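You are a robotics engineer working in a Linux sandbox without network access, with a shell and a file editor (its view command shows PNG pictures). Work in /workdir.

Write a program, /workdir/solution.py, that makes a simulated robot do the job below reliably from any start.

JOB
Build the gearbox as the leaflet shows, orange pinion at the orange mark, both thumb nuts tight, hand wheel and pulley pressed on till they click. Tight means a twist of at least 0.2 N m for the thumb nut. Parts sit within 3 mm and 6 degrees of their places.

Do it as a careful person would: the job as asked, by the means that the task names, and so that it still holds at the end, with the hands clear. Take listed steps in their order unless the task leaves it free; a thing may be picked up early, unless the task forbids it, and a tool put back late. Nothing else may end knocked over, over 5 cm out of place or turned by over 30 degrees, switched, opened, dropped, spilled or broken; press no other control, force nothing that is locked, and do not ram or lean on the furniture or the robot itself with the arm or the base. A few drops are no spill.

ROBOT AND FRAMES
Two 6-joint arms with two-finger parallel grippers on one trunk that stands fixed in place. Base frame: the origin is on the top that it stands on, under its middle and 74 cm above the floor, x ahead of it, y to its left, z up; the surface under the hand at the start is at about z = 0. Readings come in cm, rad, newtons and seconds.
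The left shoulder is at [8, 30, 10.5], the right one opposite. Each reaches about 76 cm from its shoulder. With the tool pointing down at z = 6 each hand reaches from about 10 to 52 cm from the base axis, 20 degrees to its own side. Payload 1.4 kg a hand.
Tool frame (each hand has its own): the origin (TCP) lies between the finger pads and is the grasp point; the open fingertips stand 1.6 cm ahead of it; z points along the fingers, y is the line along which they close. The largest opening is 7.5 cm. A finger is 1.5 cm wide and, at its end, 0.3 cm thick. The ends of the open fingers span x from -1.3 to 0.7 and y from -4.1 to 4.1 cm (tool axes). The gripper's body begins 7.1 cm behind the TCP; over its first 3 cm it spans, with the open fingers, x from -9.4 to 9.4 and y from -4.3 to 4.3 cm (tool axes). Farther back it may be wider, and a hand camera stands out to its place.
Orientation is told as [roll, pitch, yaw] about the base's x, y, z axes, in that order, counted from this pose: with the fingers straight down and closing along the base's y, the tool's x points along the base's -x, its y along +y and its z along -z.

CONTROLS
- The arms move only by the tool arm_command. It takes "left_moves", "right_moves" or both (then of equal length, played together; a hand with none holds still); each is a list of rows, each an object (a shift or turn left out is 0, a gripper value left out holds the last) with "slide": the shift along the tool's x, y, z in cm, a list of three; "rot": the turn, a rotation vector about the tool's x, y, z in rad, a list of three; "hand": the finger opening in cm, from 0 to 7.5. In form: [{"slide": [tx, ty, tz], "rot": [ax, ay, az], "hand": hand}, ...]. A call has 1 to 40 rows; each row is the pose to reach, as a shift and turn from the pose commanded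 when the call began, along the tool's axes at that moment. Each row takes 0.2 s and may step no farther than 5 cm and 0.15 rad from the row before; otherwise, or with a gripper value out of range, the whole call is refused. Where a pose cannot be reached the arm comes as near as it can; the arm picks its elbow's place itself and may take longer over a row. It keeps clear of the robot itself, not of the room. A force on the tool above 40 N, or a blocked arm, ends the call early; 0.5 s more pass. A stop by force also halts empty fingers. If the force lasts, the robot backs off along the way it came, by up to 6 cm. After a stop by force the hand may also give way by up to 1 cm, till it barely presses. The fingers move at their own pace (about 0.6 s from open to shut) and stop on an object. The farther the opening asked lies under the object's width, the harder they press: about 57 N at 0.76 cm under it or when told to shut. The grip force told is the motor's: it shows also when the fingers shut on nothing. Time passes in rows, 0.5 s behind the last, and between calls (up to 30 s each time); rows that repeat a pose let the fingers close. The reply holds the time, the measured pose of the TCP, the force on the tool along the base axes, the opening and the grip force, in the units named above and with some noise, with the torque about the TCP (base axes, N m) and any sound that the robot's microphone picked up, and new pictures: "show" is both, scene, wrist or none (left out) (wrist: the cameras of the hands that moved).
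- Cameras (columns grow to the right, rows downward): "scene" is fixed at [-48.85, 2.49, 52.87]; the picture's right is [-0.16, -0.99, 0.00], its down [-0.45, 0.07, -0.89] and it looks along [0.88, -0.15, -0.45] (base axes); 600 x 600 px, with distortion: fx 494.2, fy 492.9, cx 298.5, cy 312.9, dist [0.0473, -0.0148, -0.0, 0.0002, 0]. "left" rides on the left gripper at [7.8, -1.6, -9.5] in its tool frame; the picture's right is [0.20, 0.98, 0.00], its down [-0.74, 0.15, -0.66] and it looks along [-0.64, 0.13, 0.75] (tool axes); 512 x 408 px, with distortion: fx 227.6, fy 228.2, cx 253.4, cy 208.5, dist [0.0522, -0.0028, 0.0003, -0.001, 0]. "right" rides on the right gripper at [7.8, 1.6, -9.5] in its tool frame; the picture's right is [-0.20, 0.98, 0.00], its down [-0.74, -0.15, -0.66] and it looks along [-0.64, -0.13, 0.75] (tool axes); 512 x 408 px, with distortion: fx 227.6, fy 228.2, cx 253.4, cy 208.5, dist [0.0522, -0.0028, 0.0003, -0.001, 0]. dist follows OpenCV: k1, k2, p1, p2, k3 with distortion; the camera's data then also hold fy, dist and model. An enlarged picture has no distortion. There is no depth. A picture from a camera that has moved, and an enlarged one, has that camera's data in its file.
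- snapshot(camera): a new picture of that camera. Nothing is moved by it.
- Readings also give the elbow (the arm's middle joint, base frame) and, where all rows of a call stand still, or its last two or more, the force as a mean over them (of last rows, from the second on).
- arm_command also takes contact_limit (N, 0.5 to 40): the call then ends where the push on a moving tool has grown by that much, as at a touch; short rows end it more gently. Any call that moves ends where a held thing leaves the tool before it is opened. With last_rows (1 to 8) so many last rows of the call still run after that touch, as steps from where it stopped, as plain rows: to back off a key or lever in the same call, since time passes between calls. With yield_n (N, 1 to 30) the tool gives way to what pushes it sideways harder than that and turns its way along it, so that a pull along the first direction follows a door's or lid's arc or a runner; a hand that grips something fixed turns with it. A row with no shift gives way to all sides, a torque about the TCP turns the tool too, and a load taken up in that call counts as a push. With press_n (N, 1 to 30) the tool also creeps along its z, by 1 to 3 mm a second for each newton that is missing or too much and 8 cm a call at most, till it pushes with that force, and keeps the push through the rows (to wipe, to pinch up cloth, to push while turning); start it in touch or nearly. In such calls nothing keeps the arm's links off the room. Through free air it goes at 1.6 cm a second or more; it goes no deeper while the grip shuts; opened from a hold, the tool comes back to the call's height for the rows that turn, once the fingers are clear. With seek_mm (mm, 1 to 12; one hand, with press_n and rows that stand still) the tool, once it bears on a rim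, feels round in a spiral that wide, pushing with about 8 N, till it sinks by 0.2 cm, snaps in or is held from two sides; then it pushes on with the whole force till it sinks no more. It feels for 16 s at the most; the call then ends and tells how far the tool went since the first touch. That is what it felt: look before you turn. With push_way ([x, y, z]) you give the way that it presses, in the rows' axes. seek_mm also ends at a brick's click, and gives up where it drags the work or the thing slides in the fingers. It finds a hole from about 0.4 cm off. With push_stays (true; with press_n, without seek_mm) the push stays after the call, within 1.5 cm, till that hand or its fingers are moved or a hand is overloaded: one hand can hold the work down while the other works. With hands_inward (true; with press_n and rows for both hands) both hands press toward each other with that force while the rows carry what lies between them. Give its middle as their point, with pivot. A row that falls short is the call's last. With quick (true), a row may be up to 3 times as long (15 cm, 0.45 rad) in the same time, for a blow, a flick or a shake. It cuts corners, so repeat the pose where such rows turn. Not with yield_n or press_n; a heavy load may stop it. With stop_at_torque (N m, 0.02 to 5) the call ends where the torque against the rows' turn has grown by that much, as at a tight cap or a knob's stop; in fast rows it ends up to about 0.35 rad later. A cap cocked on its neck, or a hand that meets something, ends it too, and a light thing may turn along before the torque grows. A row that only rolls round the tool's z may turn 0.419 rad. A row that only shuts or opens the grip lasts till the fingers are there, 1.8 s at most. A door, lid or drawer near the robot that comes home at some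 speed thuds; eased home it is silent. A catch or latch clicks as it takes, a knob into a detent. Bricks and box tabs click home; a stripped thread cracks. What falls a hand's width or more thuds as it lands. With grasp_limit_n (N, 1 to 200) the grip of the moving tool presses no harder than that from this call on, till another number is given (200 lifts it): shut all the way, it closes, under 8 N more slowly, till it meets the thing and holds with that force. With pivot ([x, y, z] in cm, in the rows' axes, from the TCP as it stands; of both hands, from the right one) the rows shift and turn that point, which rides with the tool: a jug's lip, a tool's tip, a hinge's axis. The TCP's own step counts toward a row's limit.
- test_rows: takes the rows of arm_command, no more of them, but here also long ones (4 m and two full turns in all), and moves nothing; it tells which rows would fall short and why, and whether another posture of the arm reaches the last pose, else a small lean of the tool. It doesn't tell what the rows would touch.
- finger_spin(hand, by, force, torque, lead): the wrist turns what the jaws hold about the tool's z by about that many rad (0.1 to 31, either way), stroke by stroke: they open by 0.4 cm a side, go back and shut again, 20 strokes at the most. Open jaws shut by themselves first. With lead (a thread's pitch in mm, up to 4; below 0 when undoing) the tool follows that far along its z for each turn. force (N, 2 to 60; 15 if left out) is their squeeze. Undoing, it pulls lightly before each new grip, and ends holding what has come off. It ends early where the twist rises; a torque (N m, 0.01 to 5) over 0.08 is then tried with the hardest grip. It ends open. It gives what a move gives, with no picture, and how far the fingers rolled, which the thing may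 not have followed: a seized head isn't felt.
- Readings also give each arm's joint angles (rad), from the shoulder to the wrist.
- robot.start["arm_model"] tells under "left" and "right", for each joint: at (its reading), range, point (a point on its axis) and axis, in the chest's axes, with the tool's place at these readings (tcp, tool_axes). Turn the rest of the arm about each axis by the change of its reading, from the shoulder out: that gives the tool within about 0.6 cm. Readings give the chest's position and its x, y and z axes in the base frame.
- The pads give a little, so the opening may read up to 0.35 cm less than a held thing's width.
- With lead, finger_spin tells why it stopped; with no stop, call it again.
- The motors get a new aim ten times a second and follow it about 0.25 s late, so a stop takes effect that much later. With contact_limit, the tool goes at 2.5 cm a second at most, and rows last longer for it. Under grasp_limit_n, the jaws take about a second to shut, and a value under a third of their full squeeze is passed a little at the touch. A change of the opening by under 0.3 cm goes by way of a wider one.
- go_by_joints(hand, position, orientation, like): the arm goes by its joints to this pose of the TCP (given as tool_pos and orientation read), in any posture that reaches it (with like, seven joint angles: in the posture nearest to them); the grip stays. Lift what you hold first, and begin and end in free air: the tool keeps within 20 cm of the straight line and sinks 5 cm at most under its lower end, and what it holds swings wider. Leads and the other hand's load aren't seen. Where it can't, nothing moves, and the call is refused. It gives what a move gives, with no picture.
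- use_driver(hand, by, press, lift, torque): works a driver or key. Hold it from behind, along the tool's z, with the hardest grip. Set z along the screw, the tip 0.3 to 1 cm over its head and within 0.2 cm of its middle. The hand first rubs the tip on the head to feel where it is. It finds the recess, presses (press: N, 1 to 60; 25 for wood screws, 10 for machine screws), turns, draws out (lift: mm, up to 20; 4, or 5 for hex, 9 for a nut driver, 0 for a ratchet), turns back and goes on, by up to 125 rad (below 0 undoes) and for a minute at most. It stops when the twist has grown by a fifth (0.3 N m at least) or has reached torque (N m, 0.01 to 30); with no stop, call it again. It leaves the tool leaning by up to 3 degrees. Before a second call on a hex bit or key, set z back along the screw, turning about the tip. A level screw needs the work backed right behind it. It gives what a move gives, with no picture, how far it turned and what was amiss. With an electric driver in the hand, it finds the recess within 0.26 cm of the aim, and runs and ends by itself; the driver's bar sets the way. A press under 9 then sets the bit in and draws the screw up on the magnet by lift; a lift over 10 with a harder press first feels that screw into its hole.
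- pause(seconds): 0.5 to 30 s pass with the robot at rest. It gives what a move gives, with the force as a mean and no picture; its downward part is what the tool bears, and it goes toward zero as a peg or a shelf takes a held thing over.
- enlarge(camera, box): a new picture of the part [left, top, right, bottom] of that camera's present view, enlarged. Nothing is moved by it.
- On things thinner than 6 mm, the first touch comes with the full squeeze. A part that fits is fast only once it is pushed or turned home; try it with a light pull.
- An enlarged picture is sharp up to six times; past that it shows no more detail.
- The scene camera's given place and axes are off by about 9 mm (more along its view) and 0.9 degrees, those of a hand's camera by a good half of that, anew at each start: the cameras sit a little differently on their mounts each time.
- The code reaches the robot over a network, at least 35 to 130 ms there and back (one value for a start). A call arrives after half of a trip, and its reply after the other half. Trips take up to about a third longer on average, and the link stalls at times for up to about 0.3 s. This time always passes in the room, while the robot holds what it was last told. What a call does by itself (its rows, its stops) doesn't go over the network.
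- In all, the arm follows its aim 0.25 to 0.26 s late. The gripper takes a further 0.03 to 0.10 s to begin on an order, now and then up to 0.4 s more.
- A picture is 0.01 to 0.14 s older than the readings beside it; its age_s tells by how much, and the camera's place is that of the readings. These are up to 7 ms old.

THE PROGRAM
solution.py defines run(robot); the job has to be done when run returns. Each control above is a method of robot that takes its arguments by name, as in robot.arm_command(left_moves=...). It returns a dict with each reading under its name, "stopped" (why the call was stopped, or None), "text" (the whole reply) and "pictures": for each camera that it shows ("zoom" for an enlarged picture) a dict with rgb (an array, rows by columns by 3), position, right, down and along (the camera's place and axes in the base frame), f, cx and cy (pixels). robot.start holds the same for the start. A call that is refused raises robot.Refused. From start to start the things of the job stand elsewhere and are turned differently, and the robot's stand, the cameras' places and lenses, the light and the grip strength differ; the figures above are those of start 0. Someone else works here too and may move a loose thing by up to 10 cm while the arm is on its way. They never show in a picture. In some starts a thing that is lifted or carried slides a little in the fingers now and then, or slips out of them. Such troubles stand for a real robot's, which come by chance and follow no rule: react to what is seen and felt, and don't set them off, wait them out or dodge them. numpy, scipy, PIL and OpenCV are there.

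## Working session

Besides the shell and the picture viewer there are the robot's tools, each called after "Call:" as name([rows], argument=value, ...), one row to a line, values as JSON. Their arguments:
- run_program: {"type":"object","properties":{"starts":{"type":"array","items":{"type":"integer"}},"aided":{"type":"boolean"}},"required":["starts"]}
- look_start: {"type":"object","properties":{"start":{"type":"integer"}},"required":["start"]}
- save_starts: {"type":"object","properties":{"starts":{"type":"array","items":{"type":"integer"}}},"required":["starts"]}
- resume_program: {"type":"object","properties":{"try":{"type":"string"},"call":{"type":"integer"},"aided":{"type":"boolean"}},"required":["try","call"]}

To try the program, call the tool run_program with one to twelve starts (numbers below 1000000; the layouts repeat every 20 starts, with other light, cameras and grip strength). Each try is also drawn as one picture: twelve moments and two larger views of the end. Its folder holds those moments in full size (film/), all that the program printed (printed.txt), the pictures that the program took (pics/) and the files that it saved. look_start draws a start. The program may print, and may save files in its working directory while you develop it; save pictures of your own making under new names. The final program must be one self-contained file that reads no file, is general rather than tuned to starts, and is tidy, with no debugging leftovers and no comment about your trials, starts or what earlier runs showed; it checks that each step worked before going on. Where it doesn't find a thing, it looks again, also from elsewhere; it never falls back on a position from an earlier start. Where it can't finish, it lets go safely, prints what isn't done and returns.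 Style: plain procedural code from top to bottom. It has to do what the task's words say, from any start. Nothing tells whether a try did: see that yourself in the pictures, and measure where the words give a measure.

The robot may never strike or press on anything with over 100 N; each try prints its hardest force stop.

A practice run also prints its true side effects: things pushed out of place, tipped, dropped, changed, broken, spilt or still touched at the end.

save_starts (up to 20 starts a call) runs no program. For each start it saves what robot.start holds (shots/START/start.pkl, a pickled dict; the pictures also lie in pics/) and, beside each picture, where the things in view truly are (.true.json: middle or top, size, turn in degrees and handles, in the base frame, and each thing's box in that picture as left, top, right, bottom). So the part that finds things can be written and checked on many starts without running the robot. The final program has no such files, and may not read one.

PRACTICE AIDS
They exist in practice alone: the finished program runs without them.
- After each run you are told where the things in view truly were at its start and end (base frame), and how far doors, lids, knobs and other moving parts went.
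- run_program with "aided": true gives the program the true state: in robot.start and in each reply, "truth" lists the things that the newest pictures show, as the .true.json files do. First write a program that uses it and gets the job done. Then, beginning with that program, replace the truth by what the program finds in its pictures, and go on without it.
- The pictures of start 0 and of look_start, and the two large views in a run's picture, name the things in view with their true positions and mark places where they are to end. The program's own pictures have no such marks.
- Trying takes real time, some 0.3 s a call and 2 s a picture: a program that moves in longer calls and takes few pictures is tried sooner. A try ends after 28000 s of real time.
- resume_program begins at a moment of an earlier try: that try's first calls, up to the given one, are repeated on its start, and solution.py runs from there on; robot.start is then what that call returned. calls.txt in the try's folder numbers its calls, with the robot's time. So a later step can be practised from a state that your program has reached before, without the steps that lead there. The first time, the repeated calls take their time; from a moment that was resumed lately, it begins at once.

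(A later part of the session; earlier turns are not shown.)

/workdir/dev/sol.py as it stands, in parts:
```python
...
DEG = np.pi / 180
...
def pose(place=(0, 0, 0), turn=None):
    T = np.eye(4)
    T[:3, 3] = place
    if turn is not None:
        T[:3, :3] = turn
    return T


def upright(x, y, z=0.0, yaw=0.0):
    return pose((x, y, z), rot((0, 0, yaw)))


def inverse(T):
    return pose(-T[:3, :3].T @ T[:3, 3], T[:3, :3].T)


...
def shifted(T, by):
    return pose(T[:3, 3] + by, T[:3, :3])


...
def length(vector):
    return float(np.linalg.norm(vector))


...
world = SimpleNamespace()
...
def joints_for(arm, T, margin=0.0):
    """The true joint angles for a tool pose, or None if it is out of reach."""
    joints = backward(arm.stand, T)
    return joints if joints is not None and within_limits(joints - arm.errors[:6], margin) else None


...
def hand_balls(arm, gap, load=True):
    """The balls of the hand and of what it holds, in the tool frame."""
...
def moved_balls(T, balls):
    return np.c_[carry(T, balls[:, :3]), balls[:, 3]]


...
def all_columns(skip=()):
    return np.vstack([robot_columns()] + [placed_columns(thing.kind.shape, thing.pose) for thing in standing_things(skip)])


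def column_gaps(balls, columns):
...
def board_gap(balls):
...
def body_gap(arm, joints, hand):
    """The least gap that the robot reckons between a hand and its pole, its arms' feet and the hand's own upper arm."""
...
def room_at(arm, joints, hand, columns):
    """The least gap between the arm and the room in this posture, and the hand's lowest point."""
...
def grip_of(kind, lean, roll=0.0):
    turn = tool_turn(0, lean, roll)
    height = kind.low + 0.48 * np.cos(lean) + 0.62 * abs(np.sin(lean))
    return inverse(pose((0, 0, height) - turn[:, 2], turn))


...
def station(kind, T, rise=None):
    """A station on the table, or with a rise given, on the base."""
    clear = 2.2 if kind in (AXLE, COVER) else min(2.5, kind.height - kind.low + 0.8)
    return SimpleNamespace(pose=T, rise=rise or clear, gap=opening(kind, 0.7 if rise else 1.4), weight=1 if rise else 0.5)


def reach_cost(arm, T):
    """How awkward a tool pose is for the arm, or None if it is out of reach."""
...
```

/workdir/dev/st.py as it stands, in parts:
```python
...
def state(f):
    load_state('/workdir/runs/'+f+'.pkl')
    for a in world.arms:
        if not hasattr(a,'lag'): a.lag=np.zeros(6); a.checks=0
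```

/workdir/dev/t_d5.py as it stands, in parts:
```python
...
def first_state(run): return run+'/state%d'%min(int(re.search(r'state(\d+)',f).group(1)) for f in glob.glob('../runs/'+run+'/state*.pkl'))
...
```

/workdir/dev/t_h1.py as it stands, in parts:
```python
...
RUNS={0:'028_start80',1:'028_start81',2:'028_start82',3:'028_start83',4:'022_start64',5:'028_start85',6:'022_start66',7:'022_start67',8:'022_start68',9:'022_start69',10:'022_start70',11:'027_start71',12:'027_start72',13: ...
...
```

```bash
cd /workdir; cat src/10_geometry.py src/50_room.py
```

```text
"""Builds the printed gearbox as its leaflet shows.

The hand cameras find the parts and calibrate the arms on the gearbox base. Every part is measured
on the table and again in the fingers, steered over its place by eye, set in by feel and checked.
Lengths are in cm, angles in rad, poses are 4 x 4 matrices.
"""
from itertools import takewhile
from types import SimpleNamespace

import cv2
import numpy as np
from scipy.optimize import least_squares, linear_sum_assignment
from scipy.spatial import ConvexHull

cv2.setNumThreads(1)
DEG = np.pi / 180


class Trouble(Exception):
    """A step did not work, and may be tried again."""


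class GiveUp(Exception):
    """The job cannot go on."""


# ---------------------------------------------------------------------------------------- poses

def rot(vector):
    return cv2.Rodrigues(np.asarray(vector, float).reshape(3))[0]


def rotvec(matrix):
    return cv2.Rodrigues(np.ascontiguousarray(matrix))[0].ravel()


def pose(place=(0, 0, 0), turn=None):
    T = np.eye(4)
    T[:3, 3] = place
    if turn is not None:
        T[:3, :3] = turn
    return T


def upright(x, y, z=0.0, yaw=0.0):
    return pose((x, y, z), rot((0, 0, yaw)))


def inverse(T):
    return pose(-T[:3, :3].T @ T[:3, 3], T[:3, :3].T)


def carry(T, points):
    return np.asarray(points, float) @ T[:3, :3].T + T[:3, 3]


def from_twist(twist):
    return pose(twist[3:], rot(twist[:3]))


def to_twist(T):
    return np.r_[rotvec(T[:3, :3]), T[:3, 3]]


def shifted(T, by):
    return pose(T[:3, 3] + by, T[:3, :3])


def heading(T):
    return np.arctan2(T[1, 0], T[0, 0])


def wrap(angle, period=2 * np.pi):
    return (angle + period / 2) % period - period / 2


def length(vector):
    return float(np.linalg.norm(vector))


# ----------------------------------------------------------------------------------- kinematics
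# Joint angles count from the posture with the upper arm upright and the fingers straight down.

JOINT_AXES = np.array([[0, 0, 1], [0, 1, 0], [0, 1, 0], [0, 1, 0], [-1, 0, 0], [0, 0, -1.0]])
JOINT_POINTS = np.array([[0, 0, 0], [2, 0, 10.5], [2, 0, 36.9], [26.5, 0, 42.9], [26.5, 0, 35.5], [26.5, 0, 35.5]])
JOINT_LOW = np.array([-2.5, -1.0, -1.2, -3.0, -1.3, -2.0])
JOINT_HIGH = np.array([2.5, 1.9, 1.35, -0.075, 1.3, 2.0])
DOWN = np.diag([-1.0, 1.0, -1.0])
TOOL_AT_ZERO = pose((22.1, 0, 18.87), DOWN)
WRIST_IN_TOOL = np.array([-4.4, 0, -16.63])
LINK_MASSES = ((1, (2, 0, 23.7), 1.5), (2, (14, 0, 42), 1.0), (3, (29, 0, 38), 0.5), (5, (26.5, 0, 28), 1.1))
STANDS = {"left": np.array([6.0, 30.0, 0.0]), "right": np.array([6.0, -30.0, 0.0])}


def link_poses(stand, q):
    T, links = stand, []
    for axis, point, angle in zip(JOINT_AXES, JOINT_POINTS, q):
        turn = rot(axis * angle)
        T = T @ pose(point - turn @ point, turn)
        links.append(T)
    return links


def forward(stand, q):
    return link_poses(stand, q)[-1] @ TOOL_AT_ZERO


def joint_lines(links):
    axes = np.array([T[:3, :3] @ axis for T, axis in zip(links, JOINT_AXES)])
    return axes, np.array([carry(T, point) for T, point in zip(links, JOINT_POINTS)])


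def backward(stand, T):
    """The joint angles for a tool pose, or None beyond the arm's length."""
    T = inverse(stand) @ T
    wrist = carry(T, WRIST_IN_TOOL)
    swing = np.arctan2(wrist[1], wrist[0])
    M = rot((0, 0, -swing)) @ T[:3, :3] @ DOWN
    pitch, roll, spin = np.arctan2(M[0, 2], M[2, 2]), np.arcsin(np.clip(M[1, 2], -1, 1)), -np.arctan2(M[1, 0], M[1, 1])
    out, up = np.hypot(wrist[0], wrist[1]) + 7.4 * np.sin(pitch) - 2, wrist[2] + 7.4 * np.cos(pitch) - 10.5
    upper, lower = 26.4, np.hypot(24.5, 6)
    cosine = (out * out + up * up - upper * upper - lower * lower) / (2 * upper * lower)
    if abs(cosine) > 1:
        return None
    bend = np.arccos(cosine)
    shoulder = np.arctan2(out, up) - np.arctan2(lower * np.sin(bend), upper + lower * cosine)
    elbow = bend - np.arctan2(24.5, 6)
    return np.array([swing, shoulder, elbow, pitch - shoulder - elbow, roll, spin])


def within_limits(q, margin=0.0):
    return q is not None and bool(np.all(q > JOINT_LOW + margin) and np.all(q < JOINT_HIGH - margin))


def weight_torques(q):
    links = link_poses(np.eye(4), q)
    axes, points = joint_lines(links)
    torques = np.zeros(6)
    for link, centre, mass in LINK_MASSES:
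        lever = carry(links[link], centre) - points[:link + 1]
        torques[:link + 1] += 0.0981 * mass * (axes[:link + 1, 1] * lever[:, 0] - axes[:link + 1, 0] * lever[:, 1])
    return torques


def tool_turn(yaw, lean=0.0, roll=0.0):
    """Fingers down, the camera behind them as seen along yaw, the tips swung ahead by lean."""
    return rot((0, 0, yaw)) @ rot((0, -lean, 0)) @ rot((roll, 0, 0)) @ DOWN


# ----------------------------------------------------------------------------- keeping clear
# The arms are covered with balls (x, y, z, radius). What stands on the table is a set of columns,
# the leaflets and the wall are boards.

def finger_balls():
    balls = []
    for z in np.r_[np.arange(1.6, -1.5, -0.4), np.arange(-1.6, -4.7, -0.75)]:
        thick = np.interp(-z, (-1.6, 0, 1.5, 4.6), (0.3, 0.8, 1.6, 2.6))
        far = np.interp(-z, (-1.6, 1.2, 4.6), (-0.6, -2.7, -5.0))
        for x in np.linspace(far, 0.7, int(np.ceil((0.7 - far) / 0.55)) + 1):
            balls += [(x, y, z, 0) for y in np.linspace(0, thick, 2 + int(thick / 1.2))]
    return np.array(balls)


FINGER_BALLS = finger_balls()
BODY_BALLS = np.array([(x, y, -5.5, 0.8) for x in np.linspace(-8.7, 0.5, 9) for y in np.linspace(-5.2, 5.2, 9)]
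                      + [(-4.4, 0, -10.5, 5.0), (-4.4, 0, -16, 4.0), (3, 0, -11.5, 2.8)])
LINK_BALLS = ((0, (0, 0, 8), 6.0), (1, (2, 0, 15), 5.0), (1, (2, 0, 22), 5.0), (1, (2, 0, 30), 5.0), (1, (2, 0, 37), 5.5),
              (2, (8, 0, 42), 5.0), (2, (14, 0, 43), 4.5), (2, (20, 0, 43), 4.5), (3, (26.5, 0, 43), 4.5),
              (3, (31.5, 0, 41), 4.0), (3, (31.5, 0, 36), 4.0))
UPPER_ARM_BALLS = np.array([(2, 0, z, 4.2) for z in np.arange(10.5, 38, 2.5)])
POLE = np.array([(0, 0, 0, 0, radius, top, 0) for radius, top in ((5.0, 3.5), (4.0, 9), (2.0, 13))])
MAST_BALLS = np.array([(-0.38 * (z - 10), 0, z, 2.3) for z in np.arange(10, 60, 2.5)])


def hand_balls(arm, gap, load=True):
    """The balls of the hand and of what it holds, in the tool frame."""
    finger = FINGER_BALLS + (0, gap / 2, 0, 0)
    balls = [finger, finger * (1, -1, 1, 1), BODY_BALLS, [(8.3, arm.mount[1, 3], -11, 2.2)]]
    if load and arm.held:
        points = carry(arm.grip, arm.held.kind.hull)
        balls.append(np.c_[points, np.zeros(len(points))])
    return np.vstack(balls)


def moved_balls(T, balls):
    return np.c_[carry(T, balls[:, :3]), balls[:, 3]]


def link_balls(arm, joints):
    links = link_poses(arm.stand, joints)
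    return np.array([(*carry(links[link], middle), radius) for link, middle, radius in LINK_BALLS])


def placed_columns(shape, T):
    """A shape's columns where it stands, each with its heading as a seventh number."""
    tops = carry(T, shape.columns[:, [0, 1, 5]])
    return np.c_[tops[:, :2], shape.columns[:, 2:5], tops[:, 2], np.full(len(tops), heading(T))]


def robot_columns():
    return np.vstack([POLE, [(x, y, 3.6, 10, 0, 2.2, 0) for x, y, _ in STANDS.values()]])


def standing_things(skip=()):
    return [thing for thing in world.things if thing.state not in ("held", "lost") and not any(thing is other for other in skip)]


def all_columns(skip=()):
    return np.vstack([robot_columns()] + [placed_columns(thing.kind.shape, thing.pose) for thing in standing_things(skip)])


def column_gaps(balls, columns):
    away = balls[:, None, :2] - columns[:, :2]
    cos, sin = np.cos(columns[:, 6]), np.sin(columns[:, 6])
    along = np.maximum(np.abs(away[..., 0] * cos + away[..., 1] * sin) - columns[:, 2], 0)
    across = np.maximum(np.abs(away[..., 1] * cos - away[..., 0] * sin) - columns[:, 3], 0)
    flat, up = np.hypot(along, across) - columns[:, 4] - 1e-3, balls[:, 2:3] - columns[:, 5]
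    return np.where((flat > 0) & (up > 0), np.hypot(flat, up), np.where(flat > -2e-3, np.maximum(flat, up), up)) - balls[:, 3:]


def board_gap(balls):
    least = 99.0
    for board in world.boards:
        local = carry(inverse(board.pose), balls[:, :3])
        front = (-local[:, 1] + local[:, 2] * np.tan(board.lean)) * np.cos(board.lean)
        outside = np.c_[np.abs(local[:, 0]) - board.half, np.maximum(front, local[:, 1] - 20), local[:, 2] - board.height]
        gaps = np.linalg.norm(np.maximum(outside, 0), axis=1) + np.minimum(outside.max(1), 0)
        least = min(least, (gaps - balls[:, 3]).min())
    return least


def body_gap(arm, joints, hand):
    """The least gap that the robot reckons between a hand and its pole, its arms' feet and the hand's own upper arm."""
    links = link_poses(arm.nominal, joints - arm.errors[:6])
    balls = moved_balls(links[-1] @ TOOL_AT_ZERO, hand)
    feet = [(x, y, 0, 0, 4.0, 12, 0) if side == arm.side else (x, y, 0, 0, 9.0, 20, 0) for side, (x, y, _) in STANDS.items()]
    above = np.vstack([MAST_BALLS, moved_balls(links[1], UPPER_ARM_BALLS)])
    return min(column_gaps(balls, np.vstack([POLE, feet])).min(), gap_between(balls, above))


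def room_at(arm, joints, hand, columns):
    """The least gap between the arm and the room in this posture, and the hand's lowest point."""
    balls = moved_balls(forward(arm.stand, joints), hand)
    middle, low = balls[:, :2].mean(0), (balls[:, 2] - balls[:, 3]).min()
    reach = np.hypot(columns[:, 2], columns[:, 3]) + columns[:, 4] + 22
    near = columns[(np.linalg.norm(columns[:, :2] - middle, axis=1) < reach) & (columns[:, 5] > low - 3)]
    few, links = (np.arange(len(hand)) % 5 == 0) | (hand[:, 3] > 1), link_balls(arm, joints)[1:]
    gaps = [board_gap(np.vstack([balls[few], links])) - 0.6, gap_between(links, MAST_BALLS) - 2,
            np.interp(body_gap(arm, joints, hand[few]), (-9, 0, 2, 3), (-9, 0, 1, 3))]
    if len(near):
        gaps.append(column_gaps(balls[balls[:, 2] - balls[:, 3] < near[:, 5].max() + 3], near).min(initial=3.0))
    return min(gaps), low


def arm_balls(arm, joints):
    hand = np.array([(0, 0, -1, 4.5), (-4, 0, -6, 6.5), (-4.4, 0, -13, 5), (7, 0, -11, 4)])
    return np.vstack([link_balls(arm, joints), moved_balls(forward(arm.stand, joints), hand)])


def gap_between(first, second):
    return (np.linalg.norm(first[:, None, :3] - second[:, :3], axis=2) - first[:, 3:] - second[:, 3]).min()


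def other_arm(arm):
    return world.arms[arm is world.arms[0]]


# ----------------------------------------------------------------------------------- travelling

JOINT_LEVERS = np.array([35, 35, 30, 25, 20, 12])


def raised(arm, T, height):
    """The joints that put the tool above its pose at a height, leaning as far as that needs."""
    wrist = carry(T, WRIST_IN_TOOL) - arm.stand[:3, 3]
    outward = np.array([wrist[0], wrist[1], 0]) / length(wrist[:2])
    for lean in np.arange(0, 61, 6) * DEG:
        turn = rot(np.cross(outward, (0, 0, lean))) @ T[:3, :3]
        joints = joints_for(arm, pose((*T[:2, 3], max(height, T[2, 3])), turn), 0.02)
        if joints is not None:
            return joints
    return None


def tucked(arm, swing, elbow=18, shoulder=-21, spin=0):
    """The joints of an arm with its hand held high, swung to a bearing. The other angles are in degrees."""
    return np.r_[swing, np.array([shoulder, elbow, -10, 0, spin]) * DEG] + arm.errors[:6]


def paced(arm, corners):
    """Rows along straight legs in joint space, starting and ending gently."""
    marks = [0.0]
    for a, b in zip(corners, corners[1:]):
        poses = [forward(arm.stand, a + share * (b - a)) for share in np.linspace(0, 1, 5)]
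        steps = np.array([to_twist(inverse(A) @ B) for A, B in zip(poses, poses[1:])]) * 4
        marks.append(marks[-1] + 1e-3 + max(np.linalg.norm(steps[:, 3:], axis=1).max() / 3.2,
                                            np.linalg.norm(steps[:, :3], axis=1).max() / 0.1, np.abs(b - a).max() / 0.13))
    speeds = np.r_[0.35, 0.7, np.ones(max(0, int(np.ceil(marks[-1] - 2.1)))), 0.7, 0.35]
    along = np.cumsum(speeds) / speeds.sum() * marks[-1]
    return np.array([np.interp(along, marks, column) for column in np.array(corners).T]).T


def line_between(a, b):
    return np.linspace(a, b, 2 + int(length((b - a) * JOINT_LEVERS) / 1.5))[1:]


def grow(tree, target, clear):
    """Lengthens the branch that ends nearest to a posture as far toward it as is clear."""
    branch = tree[np.linalg.norm((np.array([branch[-1] for branch in tree]) - target) * JOINT_LEVERS, axis=1).argmin()]
    steps = list(takewhile(clear, line_between(branch[-1], target)))
    tree += [branch + [joints] for joints in steps[::-4]]
    return branch + steps[-1:]


def explore(arm, ends, lifted, clear):
    """The corners of a clear way between two postures, from random trees that grow out of both, or None."""
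    trees, swings = [[[joints]] for joints in ends], [joints[0] for joints in ends]
    for tree, joints in zip(trees, lifted):
        grow(tree, joints, clear)
    for count in range(1200):
        shoulder, elbow, pitch, roll = world.dice.triangular((-0.9, -0.7, -0.8, -0.4), (-0.6, 0.4, 0, 0), (0.8, 0.9, 0.4, 0.4))
        swing, spin = world.dice.uniform((min(swings) - 0.3, -1.9), (max(swings) + 0.3, 1.9))
        target = np.array([swing, shoulder, elbow, pitch - shoulder - elbow, roll, spin])
        if within_limits(target - arm.errors[:6], 0.03):
            own = grow(trees[count % 2], target, clear)
            other = grow(trees[1 - count % 2], own[-1], clear)
            if np.allclose(own[-1], other[-1]):
                corners = (own + other[-2::-1])[::-1 if count % 2 else 1]
                for k in range(len(corners) - 2, 0, -1):
                    if all(map(clear, line_between(corners[k - 1], corners[k + 1]))):
                        del corners[k]
                return corners
    return None


def route(arm, goal, gap):
    """The rows of a way to the goal that keeps clear, or None."""
    start, hand, columns = true_joints(arm), hand_balls(arm, max(gap, arm.gap)), all_columns()
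    other = arm_balls(other_arm(arm), true_joints(other_arm(arm)))
    ends = [forward(arm.stand, joints) for joints in (start, goal)]
    rooms = [room_at(arm, joints, hand, columns) for joints in (start, goal)]
    apart = min(5.0, gap_between(arm_balls(arm, start), other), max(-1.0, gap_between(arm_balls(arm, goal), other))) - 0.5

    def clear(joints):
        room, low = room_at(arm, joints, hand, columns)
        distances = [length((forward(arm.stand, joints) - T)[:2, 3]) for T in ends]
        wanted = min(1.2, *(room_there - 0.3 + 0.25 * d for (room_there, _), d in zip(rooms, distances)))
        floor = min(7.5, *(low_there - 0.5 + 0.6 * max(0, d - 3) for (_, low_there), d in zip(rooms, distances)))
        return room >= wanted and low >= floor and gap_between(arm_balls(arm, joints), other) >= apart

    inner = [tucked(arm, joints[0]) for joints in (start, goal)]
    lifts = [[raised(arm, T, height) for T in ends] for height in (13, 17, 10.5)]
    lifts = [[own if lifted is None else lifted for own, lifted in zip((start, goal), pair)] for pair in lifts]
    for vias in [[]] + [[up, *middle, down] for up, down in lifts for middle in ([], inner[:1], inner[1:], inner)]:
        path = paced(arm, [start, *vias, goal])
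        if all(clear(joints) for first in range(3) for joints in path[first::3]):
            return path
    corners = explore(arm, (start, goal), lifts[0], clear)
    dlog("  explored", corners and np.array(corners) / DEG)  #D
    return corners and paced(arm, corners)


def make_way(arm, goal):
    """Draws the other arm in and swings it aside, if it is near this arm's goal."""
    other, here = other_arm(arm), true_joints(arm)
    needed = np.vstack([arm_balls(arm, here + share * (goal - here)) for share in (0.25, 0.5, 0.75, 1)])
    if gap_between(needed, arm_balls(other, true_joints(other))[2:]) > 8:
        return
    hand, columns, choices = hand_balls(other, other.gap), all_columns(), []
    for joints in [tucked(other, swing, *bend) for swing in np.arange(-105, 106, 15) * DEG for bend in ((18, -21), (-8, 6))]:
        if room_at(other, joints, hand, columns)[0] > 1.2:
            spare = min(14.0, gap_between(needed, arm_balls(other, joints)[2:]))
            choices.append((2 * length(joints - tucked(other, other.home[0])) - spare, joints))
    for _, joints in sorted(choices, key=lambda choice: choice[0]):
        path = route(other, joints, other.gap)
        if path is not None:
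            follow(other, path)
            return


def travel(arm, goal, gap=None):
    """Moves through free air to true joint angles."""
    if goal is None:
        raise Trouble("a pose is out of reach")
    make_way(arm, goal)
    path = route(arm, goal, arm.gap if gap is None else gap)
    if path is None:
        raise Trouble("there is no clear way")
    unstopped(follow(arm, path, gap))
    if np.abs(true_joints(arm) - goal).max() > 6 * DEG:
        dlog("  off", (true_joints(arm) - goal) / DEG, goal / DEG)  #D
        raise Trouble("the arm did not arrive")


def arrive(arm, goal):
    """Travels to a posture and makes sure that the tool has come to rest close to it."""
    travel(arm, goal)
    for _ in range(3):
        if length((tool_now(arm) - forward(arm.stand, goal))[:3, 3]) < 0.35:
            return
        dlog("  arrive off mm", (tool_now(arm) - forward(arm.stand, goal))[:3, 3] * 10)  #D
        unstopped(follow(arm, [goal]))
    raise Trouble("the arm did not arrive")


def viewpoints(arm, point, distances, yaws=(0, -35, 35, -70, 70), rolls=(0,), lowest=8.5):
    """Clear postures that have the point in the camera's view, above the fingers."""
    bearing = np.arctan2(*(point - arm.stand[:3, 3])[1::-1])
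    mount, hand, columns = camera_in_tool(arm), hand_balls(arm, WIDEST), all_columns()
    for distance in distances:
        sight = carry(mount, distance * np.array([0, -0.35, 0.94]))
        for lean in (0, 12, 24, 36, 48):
            for yaw in yaws:
                for roll in rolls:
                    turn = tool_turn(bearing + yaw * DEG, lean * DEG, roll * DEG)
                    joints = joints_for(arm, pose(point - turn @ sight, turn), 0.06)
                    if joints is not None:
                        room, low = room_at(arm, joints, hand, columns)
                        if room > 2 and low > lowest:
                            yield joints
```

```bash
cd /workdir; cat src/40_arms.py; cat dev/t_h1.py dev/st.py
```

```text
# ----------------------------------------------------------------------------------------- arms
# An arm's errors hold, for its six joints each, the offset, the sag under load and the slack, then
# how its camera sits against the given mount, and how its stand sits on the table. Friction leaves
# a joint behind its aim, according to the way it went last; its lag is what it did beyond that.

FRICTION = np.array([0.29, 0.3, 0.31, 0.62, 0.56, 0.56]) * DEG
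FRICTION_MIDDLE = np.array([0, 0.1, -0.1, 0.1, 0.05, 0]) * DEG
USUAL_ERRORS = np.r_[[0] * 6, 0, 0.04, 0.1, 0.17, 0.25, 0, -0.18, [-0.06] * 5, [0] * 7, -0.7, [0] * 4] * DEG
ERROR_SIZES = np.r_[np.r_[1, 1, 1.2, 4, 3, 3, [0.15] * 6, [0.05] * 6, [0.6] * 3] * DEG, 0.5, 0.5, 1, DEG, DEG, 1e-4, 2, 2, 1]
PICTURE_SIZE = np.array([512, 408])

world = SimpleNamespace()


def read_tool(reply, side):
    roll, pitch, yaw = reply[side + "_orientation"]
    return pose(reply[side + "_tool_pos"], rot((0, 0, yaw)) @ rot((0, pitch, 0)) @ rot((roll, 0, 0)) @ DOWN)


def given_camera(picture):
    left, _, right = np.linalg.svd(np.stack([picture["right"], picture["down"], picture["along"]], 1))
    return pose(picture["position"], left @ right)


def make_arm(side, start):
    tool, picture = read_tool(start, side), start["pictures"][side]
    stand = pose(STANDS[side])
    q = backward(stand, tool)
    return SimpleNamespace(
        side=side, nominal=stand, stand=stand, q=q, aim=q.copy(), home=q.copy(), way=np.zeros(6), lag=np.zeros(6),
        checks=10, errors=USUAL_ERRORS.copy(), gap=start[side + "_finger_gap"], mount=inverse(tool) @ given_camera(picture), table=TABLE_RGB,
        lens=(picture["f"], np.array([picture["cx"], picture["cy"]]), picture["dist"][0]),
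        fingers=None, sightings=[], held=None, grip=None, first_grip=None)


def note_readings(reply):
    world.heard += str(reply.get("heard") or "")
    for arm in world.arms:
        q = backward(arm.nominal, read_tool(reply, arm.side))
        arm.q, arm.gap = arm.q if q is None else q, reply[arm.side + "_finger_gap"]
    return reply


def joint_errors(arm, q, way):
    return arm.errors[:6] + arm.errors[6:12] * weight_torques(q) + arm.errors[12:18] * way


def lead(q, way):
    """How far the aim has to lie ahead of the readings at which the joints are to rest."""
    torques = weight_torques(q) * DEG
    return way * (FRICTION + 0.09 * np.abs(torques)) + FRICTION_MIDDLE - 0.03 * torques


def true_joints(arm):
    return arm.q + joint_errors(arm, arm.q, arm.way)


def tool_at(arm, q, way):
    return forward(arm.stand, q + joint_errors(arm, q, way))


def tool_now(arm):
    return forward(arm.stand, true_joints(arm))


def joints_for(arm, T, margin=0.0):
    """The true joint angles for a tool pose, or None if it is out of reach."""
    joints = backward(arm.stand, T)
    return joints if joints is not None and within_limits(joints - arm.errors[:6], margin) else None


def camera_in_tool(arm):
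    return arm.mount @ from_twist(arm.errors[18:24])


def place_view(view):
    """Sets a picture's tool and camera poses by the arm's present calibration."""
    view.tool = tool_at(view.arm, view.q, view.way)
    view.camera, view.layers = view.tool @ camera_in_tool(view.arm), {}
    return view


def make_view(arm, picture):
    return place_view(SimpleNamespace(
        arm=arm, rgb=picture["rgb"], f=picture["f"], centre=np.array([picture["cx"], picture["cy"]]),
        q=arm.q, way=arm.way, gap=arm.gap, other=arm_balls(other_arm(arm), true_joints(other_arm(arm))),
        blur=2.0 + 0.3 * picture["f"] / arm.lens[0]))


def look(arm, points=None, margin=1.0):
    """A picture from the hand's camera, once that is still, enlarged round the points with a margin in cm."""
    low, high = np.zeros(2), PICTURE_SIZE
    if points is not None:
        f, centre, bulge = arm.lens
        local = carry(inverse(tool_now(arm) @ camera_in_tool(arm)), points)
        depths = np.maximum(local[:, 2:], 3.0)
        flat = np.clip(local[:, :2] / depths, -1.2, 1.2)
        pixels = centre + f * flat * (1 + bulge * (flat * flat).sum(1, keepdims=True))
        first, last = np.clip([(pixels - f * margin / depths).min(0), (pixels + f * margin / depths).max(0)], 0, PICTURE_SIZE)
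        size = PICTURE_SIZE * np.clip(((last - first) / PICTURE_SIZE).max(), 0.28, 1)
        low = np.clip((first + last - size) / 2, 0, PICTURE_SIZE - size)
        high = low + size
    for _ in range(3):
        picture = world.robot.enlarge(camera=arm.side, box=[int(value) for value in (*low, *high)])["pictures"]["zoom"]
        drift = to_twist(inverse(forward(arm.nominal, arm.q) @ arm.mount) @ given_camera(picture))
        if length(drift[3:]) < 0.22 and length(drift[:3]) < 0.5 * DEG:
            break
        dlog("  drift", drift[3:] * 10, drift[:3] / DEG)  #D
        note_readings(world.robot.pause(seconds=0.5))
    return make_view(arm, picture)


def send(arm, aims, gap=None, **options):
    """One command through these joint aims."""
    origin, rows = inverse(forward(arm.nominal, arm.aim)), []
    for aim in aims:
        twist = to_twist(origin @ forward(arm.nominal, aim))
        rows.append({"slide": twist[3:].tolist(), "rot": twist[:3].tolist()})
        if gap is not None:
            rows[-1]["hand"] = float(np.clip(gap, 0, WIDEST))
    reply = note_readings(world.robot.arm_command(**{arm.side + "_moves": rows}, **options))
    note_short(arm, aims, reply)  #D
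    arm.aim = aims[-1]
    if "out of reach" in reply["text"]:
        reply = {**reply, "stopped": "it cannot go there"}
    if reply["stopped"]:
        arm.aim, arm.way, arm.lag, arm.checks = arm.q, np.zeros(6), np.zeros(6), 0
    return reply


def follow(arm, path, gap=None, rest=1, touching=False, **options):
    """Moves through true joint angles, each aim set ahead by the friction."""
    start, way, aims, ways = true_joints(arm), arm.way, [], []
    joints = start
    world.before = (arm.q, arm.way, arm.aim)  #D
    for goal in list(path) + [path[-1]] * rest:
        moving = ((goal - joints) * way > 0) | (np.abs(goal - joints) > 0.12 * DEG)
        way, joints = np.where(moving, np.sign(goal - joints), way), np.where(moving, goal, joints)
        q, lag = joints - joint_errors(arm, joints - arm.errors[:6], way), 0.8 * arm.lag * np.exp(-np.abs(joints - start) / DEG)
        last, aim = aims[-1] if aims else arm.aim, q + lead(q, way) + lag
        step = to_twist(inverse(forward(arm.nominal, last)) @ forward(arm.nominal, aim))
        count = 1 + int(max(length(step[:3]) / 0.14, length(step[3:]) / 4.6))
        aims += list(np.linspace(last, aim, count + 1)[1:])
        ways += [way] * count
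    for rows in np.array_split(np.arange(len(aims)), 1 + len(aims) // 28):
        arm.way, arm.lag = ways[rows[-1]], lag
        reply = send(arm, [aims[row] for row in rows], gap, **options)
        if reply["stopped"]:
            return reply
    note_follow(arm, way, touching)  #D
    if not touching:
        arm.checks += 1
        lag = arm.aim - arm.q - lead(arm.q, way)
        arm.aim, arm.lag = arm.aim - lag / arm.checks, np.clip(lag - lag / arm.checks, -DEG, DEG)
    return reply


def between(A, B, share):
    return pose(A[:3, 3] + share * (B[:3, 3] - A[:3, 3]), rot(share * rotvec(B[:3, :3] @ A[:3, :3].T)) @ A[:3, :3])


def unstopped(reply):
    if reply["stopped"]:
        raise Trouble("the hand was stopped: " + str(reply["stopped"]))
    return reply


def slide_to(arm, T, pace=1.5, **options):
    """Moves the tool straight to a pose, by so many cm a row."""
    start = tool_now(arm)
    twist = to_twist(inverse(start) @ T)
    count = int(np.ceil(max(length(twist[3:]) / pace, length(twist[:3]) / 0.08, 1)))
    path = [joints_for(arm, between(start, T, (row + 1) / count), -0.03) for row in range(count)]
    if any(joints is None for joints in path):
        raise Trouble("a pose is out of reach")
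    return unstopped(follow(arm, path, **options))


def settle(arm, T, gap=None):
    """Takes up a pose close by, with every joint arriving the way that it will go on downward."""
    goal, lower = joints_for(arm, T, -0.03), joints_for(arm, shifted(T, (0, 0, -1)), -0.1)
    if goal is None or lower is None:
        raise Trouble("a pose is out of reach")
    way = np.where(np.abs(lower - goal) > 0.1 * DEG, np.sign(lower - goal), 1)
    run_up = way * np.maximum(0.45 * DEG, 0.4 * np.abs(lower - goal))
    unstopped(follow(arm, [goal - share * run_up for share in (1, 1, 0.5, 0.15, 0)], gap))


def relax(arm):
    """Takes the pressure off what the hand touches."""
    arm.way, arm.lag = np.zeros(6), np.zeros(6)
    send(arm, [arm.q + lead(arm.q, arm.way)])


def set_fingers(arm, gap, **options):
    return send(arm, [arm.aim] * 2, gap, **options)
from st import *
from t_d5 import first_state
RUNS={0:'028_start80',1:'028_start81',2:'028_start82',3:'028_start83',4:'022_start64',5:'028_start85',6:'022_start66',7:'022_start67',8:'022_start68',9:'022_start69',10:'022_start70',11:'027_start71',12:'027_start72',13:'028_start93',14:'027_start74',15:'027_start75',17:'028_start97',18:'027_start78',19:'028_start99'}
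G=fetch.__globals__
def dry(run):
    state(first_state(run)); world.failures=[]; out=[]
    class Stop(Exception): pass
    def pick(plan): 
        plan.arm.held,plan.arm.grip,plan.thing.state,plan.thing.holder=plan.thing,plan.grip,'held',None; log.append((plan.arm.side[0],round(plan.cost,1),round(np.arccos(-plan.grip[2,2])/DEG)))
    def put_down(arm,stops):
        arm.held.pose,arm.held.state=stops[0].pose,'loose'; arm.held=None
    G.update(pick=pick,put_down=put_down,search=lambda *a:False)
    for seat in world.seats:
        log=[]
        try:
            arm=fetch(seat); t=arm.held; arm.held=None
        except (GiveUp,Trouble) as e:
            t=([t for t in world.things if t.kind is seat.kind and t.state in('loose','lost')])[0]; out.append('%s NONE at %s'%(seat.label,np.round(t.pose[:2,3])))
        t.pose,t.state,t.holder,seat.thing,seat.home=seat_pose(seat),'built',world.base,t,True
        if len(log)>2 or log and log[0][1]>6.5: out.append('%s %s'%(seat.label,log))
        if seat.kind is NUT:
            p=max([nut_strokes(arm, seat, lean * DEG) for arm in world.arms for lean in NUT_LEANS],key=lambda p:p.worth) if 'NUT_LEANS' in G else max([nut_strokes(arm, seat, lean * DEG) for arm in world.arms for lean in (0, 8, -8, 16, 24)],key=lambda p:p.worth)
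            if len(p.spins)<16 or p.worth<0: out.append('%s spins %d'%(seat.label,len(p.spins)))
    print(run[-2:],np.round(world.base.pose[:2,3]),'; '.join(out),flush=True)
if __name__=='__main__':
    for k in map(int,sys.argv[1:]): dry(RUNS[k])
# offline: load a saved state
from dv import *
import os
_src=open('/workdir/dev/hook.py').read(); exec(_src[_src.index('_KINDS='):_src.index('def resumed')])
def state(f):
    load_state('/workdir/runs/'+f+'.pkl')
    for a in world.arms:
        if not hasattr(a,'lag'): a.lag=np.zeros(6); a.checks=0
```

```bash
cd /workdir; cat src/20_shapes.py; cat > dev/t_i1.py <<'E'
from st import *
from t_d5 import first_state
from t_h1 import RUNS
def diag(run,name,xy,leans=(24,30,36,42,48,54,60,66)):
    state(first_state(run)); world.failures=[]
    thing=min([t for t in world.things if t.kind.name==name],key=lambda t:length(t.pose[:2,3]-xy)); kind=thing.kind
    print(run,name,thing.pose[:3,3].round(1),thing.state)
    for arm in world.arms:
        print(' ',arm.side,'dist %.1f'%length((thing.pose-arm.stand)[:2,3]),'errors',(arm.errors[:6]/DEG).round(1))
        if length((thing.pose-arm.stand)[:2,3])>78: continue
        stop=station(kind,thing.pose)
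        for lean in leans:
            grip=grip_of(kind,lean*DEG); n=0; res=[]
            for spin in np.arange(36)*10*DEG:
                tool=stop.pose@upright(0,0,0,spin)@inverse(grip)
                costs=[reach_cost(arm,shifted(tool,(0,0,z))) for z in (stop.rise,0)]
                if None in costs: continue
                hand,columns=hand_balls(arm,stop.gap,False),all_columns([thing])
                j=joints_for(arm,tool)
                room=min(room_at(arm,joints_for(arm,shifted(tool,(0,0,z))),hand,columns)[0] for z in (0,1.5,stop.rise))
                body=moved_balls(tool,hand[hand[:,3]>0]); allb=moved_balls(tool,hand)
                res.append((round(room,2),round(float((body[:,2]-body[:,3]).min()),2),round(float(board_gap(allb)),1),round(float(column_gaps(allb,columns).min()),1),round(body_gap(arm,j,hand),1),round(max(costs),1)))
            print('    lean',lean,len(res),sorted(res)[-2:])
if __name__=='__main__':
    diag(RUNS[0],'hand wheel',(71,-31)); diag(RUNS[5],'hand wheel',(70,-19)); diag(RUNS[10],'hand wheel',(65,-21)); diag(RUNS[19],'spacer',(61,52)); diag(RUNS[10],'sleeve',(4,22),(-24,-12,0,12,24))
E
cd dev; python3 t_i1.py
```

```text
# --------------------------------------------------------------------------------------- shapes
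# A shape is a set of convex pieces. A piece's column is its footprint, a rounded box, with its
# top: x, y, half length, half width, corner radius, top.

def piece(corners, colour, column=None):
    return SimpleNamespace(corners=np.array(corners, float), colour=colour, column=column)


def turned(levels, colour, x=0.0, y=0.0):
    """A round piece through these pairs of radius and height."""
    turns = np.arange(32) * np.pi / 16
    corners = [(x + 1.002 * r * np.cos(a), y + 1.002 * r * np.sin(a), z) for r, z in levels for a in turns]
    return piece(corners, colour, (x, y, 0, 0, max(levels)[0], levels[-1][1]))


def drum(radius, low, high, colour, x=0.0, y=0.0, chamfer=0.03):
    return turned([(radius - chamfer, low), (radius, low + chamfer), (radius, high - chamfer), (radius - chamfer, high)],
                  colour, x, y)


def toothed(count, low, colour):
    pitch = count / 10
    flank = [(pitch - 0.3, 0.15), (pitch, 0.13), (pitch + 0.2, 0.05)]
    tooth = [(r, side * half, low + z) for r, half in flank for side in (-1, 1) for z in (0.25, 0.75)]
    tooth += [(r, side * 0.02, low + z) for r in (pitch - 0.3, pitch + 0.15) for side in (-1, 1) for z in (0, 1)]
    body = turned([(pitch - 0.25, low), (pitch - 0.25, low + 1)], colour)
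    body.column = (0, 0, 0, 0, pitch + 0.2, low + 1)
    return [body] + [piece(carry(upright(0, 0, 0, 2 * np.pi * k / count), tooth), colour) for k in range(count)]


def block(half_x, half_y, low, high, colour, x=0.0, y=0.0):
    corners = [(x + a * half_x, y + b * half_y, z) for a in (-1, 1) for b in (-1, 1) for z in (low, high)]
    return piece(corners, colour, (x, y, half_x, half_y, 0, high))


def edge_samples(hull, spacing):
    """Rows of point, direction and the normals of the two faces, along a hull's edges."""
    rows, normals = [], hull.equations[:, :3]
    for face, others in enumerate(hull.neighbors):
        for corner, other in enumerate(others):
            if other > face and normals[face] @ normals[other] < 0.99999:
                a, b = hull.points[np.delete(hull.simplices[face], corner)]
                count = max(1, round(length(b - a) / spacing))
                points = a + np.outer((np.arange(count) + 0.5) / count, b - a)
                rows.append(np.c_[points, np.tile(np.r_[(b - a) / length(b - a), normals[face], normals[other]], (count, 1))])
    return np.vstack(rows)


def make_shape(pieces, spacing=0.2):
    hulls = [ConvexHull(p.corners) for p in pieces]
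    faces = [np.unique(hull.equations.round(6), axis=0) for hull in hulls]
    edges = [edge_samples(hull, spacing) for hull in hulls]
    return SimpleNamespace(
        pieces=pieces, colours=np.array([p.colour for p in pieces]), faces=np.vstack(faces),
        first_face=np.cumsum([0] + [len(f) for f in faces[:-1]]), edges=np.vstack(edges),
        owner=np.repeat(np.arange(len(pieces)), [len(e) for e in edges]),
        corners=np.vstack([p.corners for p in pieces]),
        columns=np.array([p.column for p in pieces if p.column is not None]))


def joined(placed, spacing):
    """One shape made of several, each given with its pose."""
    return make_shape([piece(carry(T, part.corners), part.colour) for shape, T in placed for part in shape.pieces], spacing)


def make_kind(name, colour, pieces, spacing=0.2, period=0.0, **facts):
    """A kind of thing. period is the turn about its axis after which it looks the same."""
    shape = make_shape(pieces, spacing)
    hull = shape.corners[ConvexHull(shape.corners).vertices]
    hull = hull[::1 + len(hull) // 40] if len(hull) > 8 else np.vstack([hull, shape.edges[::12, :3]])
    return SimpleNamespace(name=name, colour=colour, shape=shape, period=period, hull=hull,
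                           height=shape.columns[:, 5].max(), radius=np.hypot(*shape.corners[:, :2].T).max(), **facts)


PLATE_TOP, BUSHING_TOP, COVER_FOOT, COVER_TOP, AXLE_TOP, STUD_TOP = 1.4, 1.8, 5.45, 5.95, 6.0, 7.4
AXLE_X = (-5.4675, -1.8225, 1.8225, 5.4675)
STUD_X = (-10.2, 10.2)
RACK_X = (-5.4, -1.8, 1.8, 5.4)
HANDLE_SWEEP = (0, 0, 0, 0, 2.7, 3.2)
STUD_SIDE = [(0.39, PLATE_TOP), (0.39, STUD_TOP - 0.35), (0.27, STUD_TOP)]

# A part is gripped with the finger tips "low" above its foot, where it is "width" wide.
BASE = make_kind(
    "base", "plate",
    [block(12.2, 4.0, PLATE_TOP - 0.01, PLATE_TOP, "plate"), block(2.0, 0.8, PLATE_TOP, PLATE_TOP + 0.02, "orange", -6.6, -2.9)]
    + [turned([(0.8, PLATE_TOP), (0.8, BUSHING_TOP)], "brass", x) for x in AXLE_X]
    + [turned(STUD_SIDE, "steel", x) for x in STUD_X], 0.25, 2 * np.pi)
COVERED_BASE = make_shape(BASE.shape.pieces + [block(11.6, 2.5, COVER_FOOT, COVER_TOP, "teal")], 0.25)
RACK = make_kind("axle rack", "grey", [block(7.2, 2.0, 0, 2.0, "grey")], 0.3, np.pi)
REST = make_kind("cover rest", "wood", [block(0.5, 3.0, 0, 1.6, "wood", x) for x in (-7.9, 7.9)], 0.3, np.pi)
AXLE = make_kind(
    "axle", "steel", [turned([(0.3, 0), (0.4, 0.1), (0.4, 5.5)], "steel"), turned([(0.4, 5.5), (0.3, 5.6)], "bright steel")],
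    0.2, low=2.3, width=0.8)
SPACER = make_kind("spacer", "white", [drum(0.8, 0, 1.2, "white", chamfer=0.05)], 0.1, low=0.25, width=1.6)
SLEEVE = make_kind("sleeve", "black", [drum(1.0, 0, 4.05, "black", chamfer=0.05)], 0.15, low=1.4, width=2.0)
PINION = make_kind(
    "pinion", "orange", toothed(12, 0, "orange")
    + [drum(0.9, 1, 3.55, "orange"), drum(0.7, 3.5, 4.4, "orange"), drum(0.6, 4.3, 5.6, "orange", chamfer=0.12)],
    0.15, np.pi / 6, low=1.7, width=1.8)
DOUBLE_GEAR = make_kind(
    "double gear", "green", toothed(24, 0, "green") + toothed(12, 1.2, "green") + [drum(0.85, 1, 2.4, "green")],
    0.15, np.pi / 12, low=1.25, width=2.75)
OUTPUT_GEAR = make_kind(
    "output gear", "blue", toothed(24, 0, "blue")
    + [drum(0.9, 0.9, 1.15, "blue"), drum(0.7, 1.1, 2.0, "blue"), drum(0.6, 1.9, 3.2, "blue", chamfer=0.12)],
    0.15, np.pi / 12, low=1.3, width=1.4)
COVER = make_kind("cover", "teal", [block(11.6, 2.5, 0, 0.5, "teal")], 0.25, np.pi, low=-0.5, width=5.0)
NUT = make_kind(
    "thumb nut", "brass", [drum(0.8, 0, 0.45, "brass"), drum(1.3, 0.4, 1.4, "brass", chamfer=0.05)], 0.12, low=0.5, width=2.6)
WHEEL = make_kind(
    "hand wheel", "orange", [drum(1.0, 0, 0.45, "orange"), piece(drum(2.7, 0.4, 1.2, "orange").corners, "orange", HANDLE_SWEEP)],
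    0.2, low=0.3, width=5.4)
PULLEY = make_kind(
    "pulley", "blue", [turned([(1.9, 0), (1.9, 0.3), (1.45, 0.7)], "blue"), turned([(1.45, 0.7), (1.9, 1.1), (1.9, 1.4)], "blue")],
    0.2, low=0.2, width=3.8)

# A finger's sections in the tool frame: z, then x and thickness of its near and of its far edge.
FINGER_SECTIONS = ((1.48, 0.62, 0.26, -0.56, 0.26), (-1.24, 0.65, 0.74, -2.64, 1.7),
                   (-5.1, 0.62, 2.4, -4.55, 2.3), (-6.6, 0.62, 2.4, -4.55, 2.3))
WIDEST = 7.5


def finger_pieces(sign, gap=0.0):
    sections = [[(x, sign * (gap / 2 + y), z) for x, thick in (edges[:2], edges[2:]) for y in (0, thick)]
                for z, *edges in FINGER_SECTIONS]
    return [piece(a + b, "finger") for a, b in zip(sections, sections[1:])]


FINGERS = {sign: make_shape(finger_pieces(sign), 1.0) for sign in (-1, 1)}
OPEN_FINGERS = make_shape(finger_pieces(-1, WIDEST)[:2] + finger_pieces(1, WIDEST)[:2], 0.25)
PALM = make_shape([piece([(x, y, z) for x, front in ((1.0, -7.6), (-9.4, -5.0)) for y in (-5.5, 5.5) for z in (front, -10)], "finger")], 2.0)


def hand_shapes(tool, gap):
    return [(FINGERS[sign], tool @ pose((0, sign * gap / 2, 0))) for sign in (-1, 1)] + [(PALM, tool)]
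028_start80 hand wheel [ 71.3 -31.    0. ] loose
  left dist 89.5 errors [ 0.2  0.4 -0.3 -0.8  1.2 -0.9]
  right dist 66.1 errors [-0.1 -1.  -0.2 -1.8 -0.2 -3.1]
    lean 24 0 []
    lean 30 0 []
    lean 36 0 []
    lean 42 0 []
    lean 48 5 [(np.float64(0.57), 0.74, 13.3, 0.6, np.float64(24.6), np.float64(0.1)), (np.float64(0.66), 0.74, 14.5, 0.7, np.float64(24.1), np.float64(1.7))]
    lean 54 7 [(np.float64(-0.13), -0.78, 14.4, -0.1, np.float64(25.1), np.float64(0.1)), (np.float64(2.01), -0.78, 15.4, 2.0, np.float64(24.6), np.float64(0.5))]
    lean 60 9 [(np.float64(2.0), -2.31, 15.3, 2.0, np.float64(25.3), np.float64(0.2)), (np.float64(3.0), -2.31, 16.2, 4.5, np.float64(24.7), np.float64(0.8))]
    lean 66 10 [(np.float64(2.06), -3.84, 15.2, 2.1, np.float64(25.6), np.float64(0.2)), (np.float64(3.0), -3.84, 16.2, 4.5, np.float64(25.4), np.float64(0.4))]
028_start85 hand wheel [ 69.6 -18.7   0. ] loose
  left dist 79.0 errors [-0.5 -0.6  0.   2.8 -1.8 -0.1]
  right dist 64.8 errors [ 0.2  0.9 -1.  -0.3  0.5 -1.4]
    lean 24 0 []
    lean 30 0 []
    lean 36 0 []
    lean 42 0 []
    lean 48 7 [(np.float64(-0.07), 0.74, 0.5, 0.3, np.float64(24.6), np.float64(0.1)), (np.float64(0.35), 0.74, 0.8, 1.5, np.float64(24.0), np.float64(1.3))]
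    lean 54 9 [(np.float64(-0.44), -0.78, 1.4, -0.4, np.float64(24.1), np.float64(1.1)), (np.float64(0.4), -0.78, 1.0, 0.9, np.float64(24.9), np.float64(0.2))]
    lean 60 9 [(np.float64(-0.46), -2.31, 1.5, -0.5, np.float64(25.0), np.float64(0.4)), (np.float64(0.5), -2.31, 1.1, 0.9, np.float64(25.4), np.float64(0.2))]
    lean 66 11 [(np.float64(-0.3), -3.84, 1.7, -0.3, np.float64(25.5), np.float64(0.4)), (np.float64(0.51), -3.84, 1.1, 1.0, np.float64(25.6), np.float64(0.2))]
022_start70 hand wheel [ 65.3 -20.6   0. ] loose
  left dist 76.0 errors [-0.1  0.1  0.2  5.4 -0.9 -1.6]
    lean 24 0 []
    lean 30 0 []
    lean 36 0 []
    lean 42 0 []
    lean 48 0 []
    lean 54 0 []
    lean 60 0 []
    lean 66 0 []
  right dist 58.7 errors [ 0.1  0.4 -1.   3.3  1.5 -0.4]
    lean 24 0 []
    lean 30 3 [(np.float64(-4.13), 5.07, -3.7, 3.7, np.float64(21.1), np.float64(1.0)), (np.float64(-3.73), 5.07, -3.2, 4.5, np.float64(20.7), np.float64(1.4))]
    lean 36 9 [(np.float64(-2.75), 3.68, -2.2, 2.5, np.float64(22.4), np.float64(2.3)), (np.float64(-2.73), 3.68, -2.2, 3.0, np.float64(23.2), np.float64(0.1))]
    lean 42 11 [(np.float64(-2.72), 2.24, -2.1, 1.8, np.float64(23.5), np.float64(0.3)), (np.float64(-2.69), 2.24, -2.1, 2.3, np.float64(24.1), np.float64(0.2))]
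    lean 48 11 [(np.float64(-2.67), 0.74, -2.1, 0.9, np.float64(24.2), np.float64(0.3)), (np.float64(-2.65), 0.74, -2.1, 1.5, np.float64(24.7), np.float64(0.2))]
    lean 54 13 [(np.float64(-2.63), -0.78, -2.0, 0.4, np.float64(24.7), np.float64(0.4)), (np.float64(-2.6), -0.78, -2.0, 1.1, np.float64(25.1), np.float64(0.2))]
    lean 60 13 [(np.float64(-2.58), -2.31, -2.0, 0.1, np.float64(25.1), np.float64(0.4)), (np.float64(-2.55), -2.31, -2.0, 0.2, np.float64(25.2), np.float64(0.2))]
    lean 66 13 [(np.float64(-2.54), -3.84, -1.9, -0.5, np.float64(25.2), np.float64(0.3)), (np.float64(-2.52), -3.84, -1.9, -0.8, np.float64(25.2), np.float64(0.5))]
028_start99 spacer [60.9 52.4 -0. ] loose
  left dist 60.8 errors [-0.1 -0.6 -0.3 -4.1  0.9  0.6]
    lean 24 0 []
    lean 30 0 []
    lean 36 6 [(np.float64(-1.85), 3.63, -1.3, 2.7, np.float64(21.6), np.float64(0.2)), (np.float64(-1.2), 3.63, -0.6, 1.9, np.float64(20.9), np.float64(0.9))]
    lean 42 9 [(np.float64(-1.04), 2.19, -0.9, 0.8, np.float64(23.2), np.float64(0.2)), (np.float64(-0.73), 2.19, -1.0, 1.0, np.float64(22.1), np.float64(1.6))]
    lean 48 10 [(np.float64(-0.89), 0.69, -0.7, -0.4, np.float64(24.1), np.float64(0.2)), (np.float64(-0.43), 0.69, -0.6, -0.2, np.float64(23.3), np.float64(0.3))]
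    lean 54 11 [(np.float64(-0.47), -0.83, -0.2, -0.5, np.float64(24.1), np.float64(0.3)), (np.float64(0.25), -0.83, 0.2, 0.3, np.float64(22.9), np.float64(0.6))]
    lean 60 12 [(np.float64(-0.43), -2.36, 0.2, -0.4, np.float64(24.8), np.float64(0.4)), (np.float64(0.29), -2.36, 0.7, 0.3, np.float64(23.8), np.float64(0.6))]
    lean 66 13 [(np.float64(0.47), -3.89, 1.3, 0.5, np.float64(24.5), np.float64(0.7)), (np.float64(1.83), -3.89, 2.2, 1.8, np.float64(22.2), np.float64(2.1))]
  right dist 99.1 errors [ 0.1 -0.5 -0.3 -0.5  0.8  1.5]
022_start70 sleeve [ 4.4 21.8  0. ] loose
  left dist 9.0 errors [-0.1  0.1  0.2  5.4 -0.9 -1.6]
    lean -24 20 [(np.float64(-0.0), 3.69, 18.3, -0.0, np.float64(1.4), np.float64(0.0)), (np.float64(-0.0), 3.69, 20.0, -0.0, np.float64(0.8), np.float64(0.0))]
    lean -12 21 [(np.float64(-0.0), 5.75, 19.2, -0.0, np.float64(1.5), np.float64(0.0)), (np.float64(-0.0), 5.75, 20.7, -0.0, np.float64(0.4), np.float64(0.0))]
    lean 0 23 [(np.float64(-0.0), 7.58, 21.1, -0.0, np.float64(0.4), np.float64(0.2)), (np.float64(-0.0), 7.58, 21.4, -0.0, np.float64(0.1), np.float64(0.1))]
    lean 12 23 [(np.float64(-0.07), 7.45, 20.0, -0.0, np.float64(-1.1), np.float64(0.6)), (np.float64(-0.0), 7.45, 20.4, -0.0, np.float64(-0.7), np.float64(0.5))]
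    lean 24 10 [(np.float64(-0.54), 7.03, 21.8, -0.0, np.float64(-1.4), np.float64(0.9)), (np.float64(-0.46), 7.03, 22.2, -0.0, np.float64(-1.0), np.float64(1.3))]
  right dist 51.4 errors [ 0.1  0.4 -1.   3.3  1.5 -0.4]
    lean -24 4 [(np.float64(-9.0), 3.69, 25.1, -0.0, np.float64(-18.4), np.float64(0.8)), (np.float64(-9.0), 3.69, 25.3, -0.0, np.float64(-18.5), np.float64(0.6))]
    lean -12 3 [(np.float64(-9.0), 5.75, 23.1, -0.0, np.float64(-18.4), np.float64(1.5)), (np.float64(-9.0), 5.75, 23.3, -0.0, np.float64(-18.3), np.float64(0.7))]
    lean 0 0 []
    lean 12 0 []
    lean 24 14 [(np.float64(-9.0), 7.03, 23.0, -0.0, np.float64(-18.3), np.float64(0.0)), (np.float64(-9.0), 7.03, 23.1, -0.0, np.float64(-18.3), np.float64(0.0))]
```

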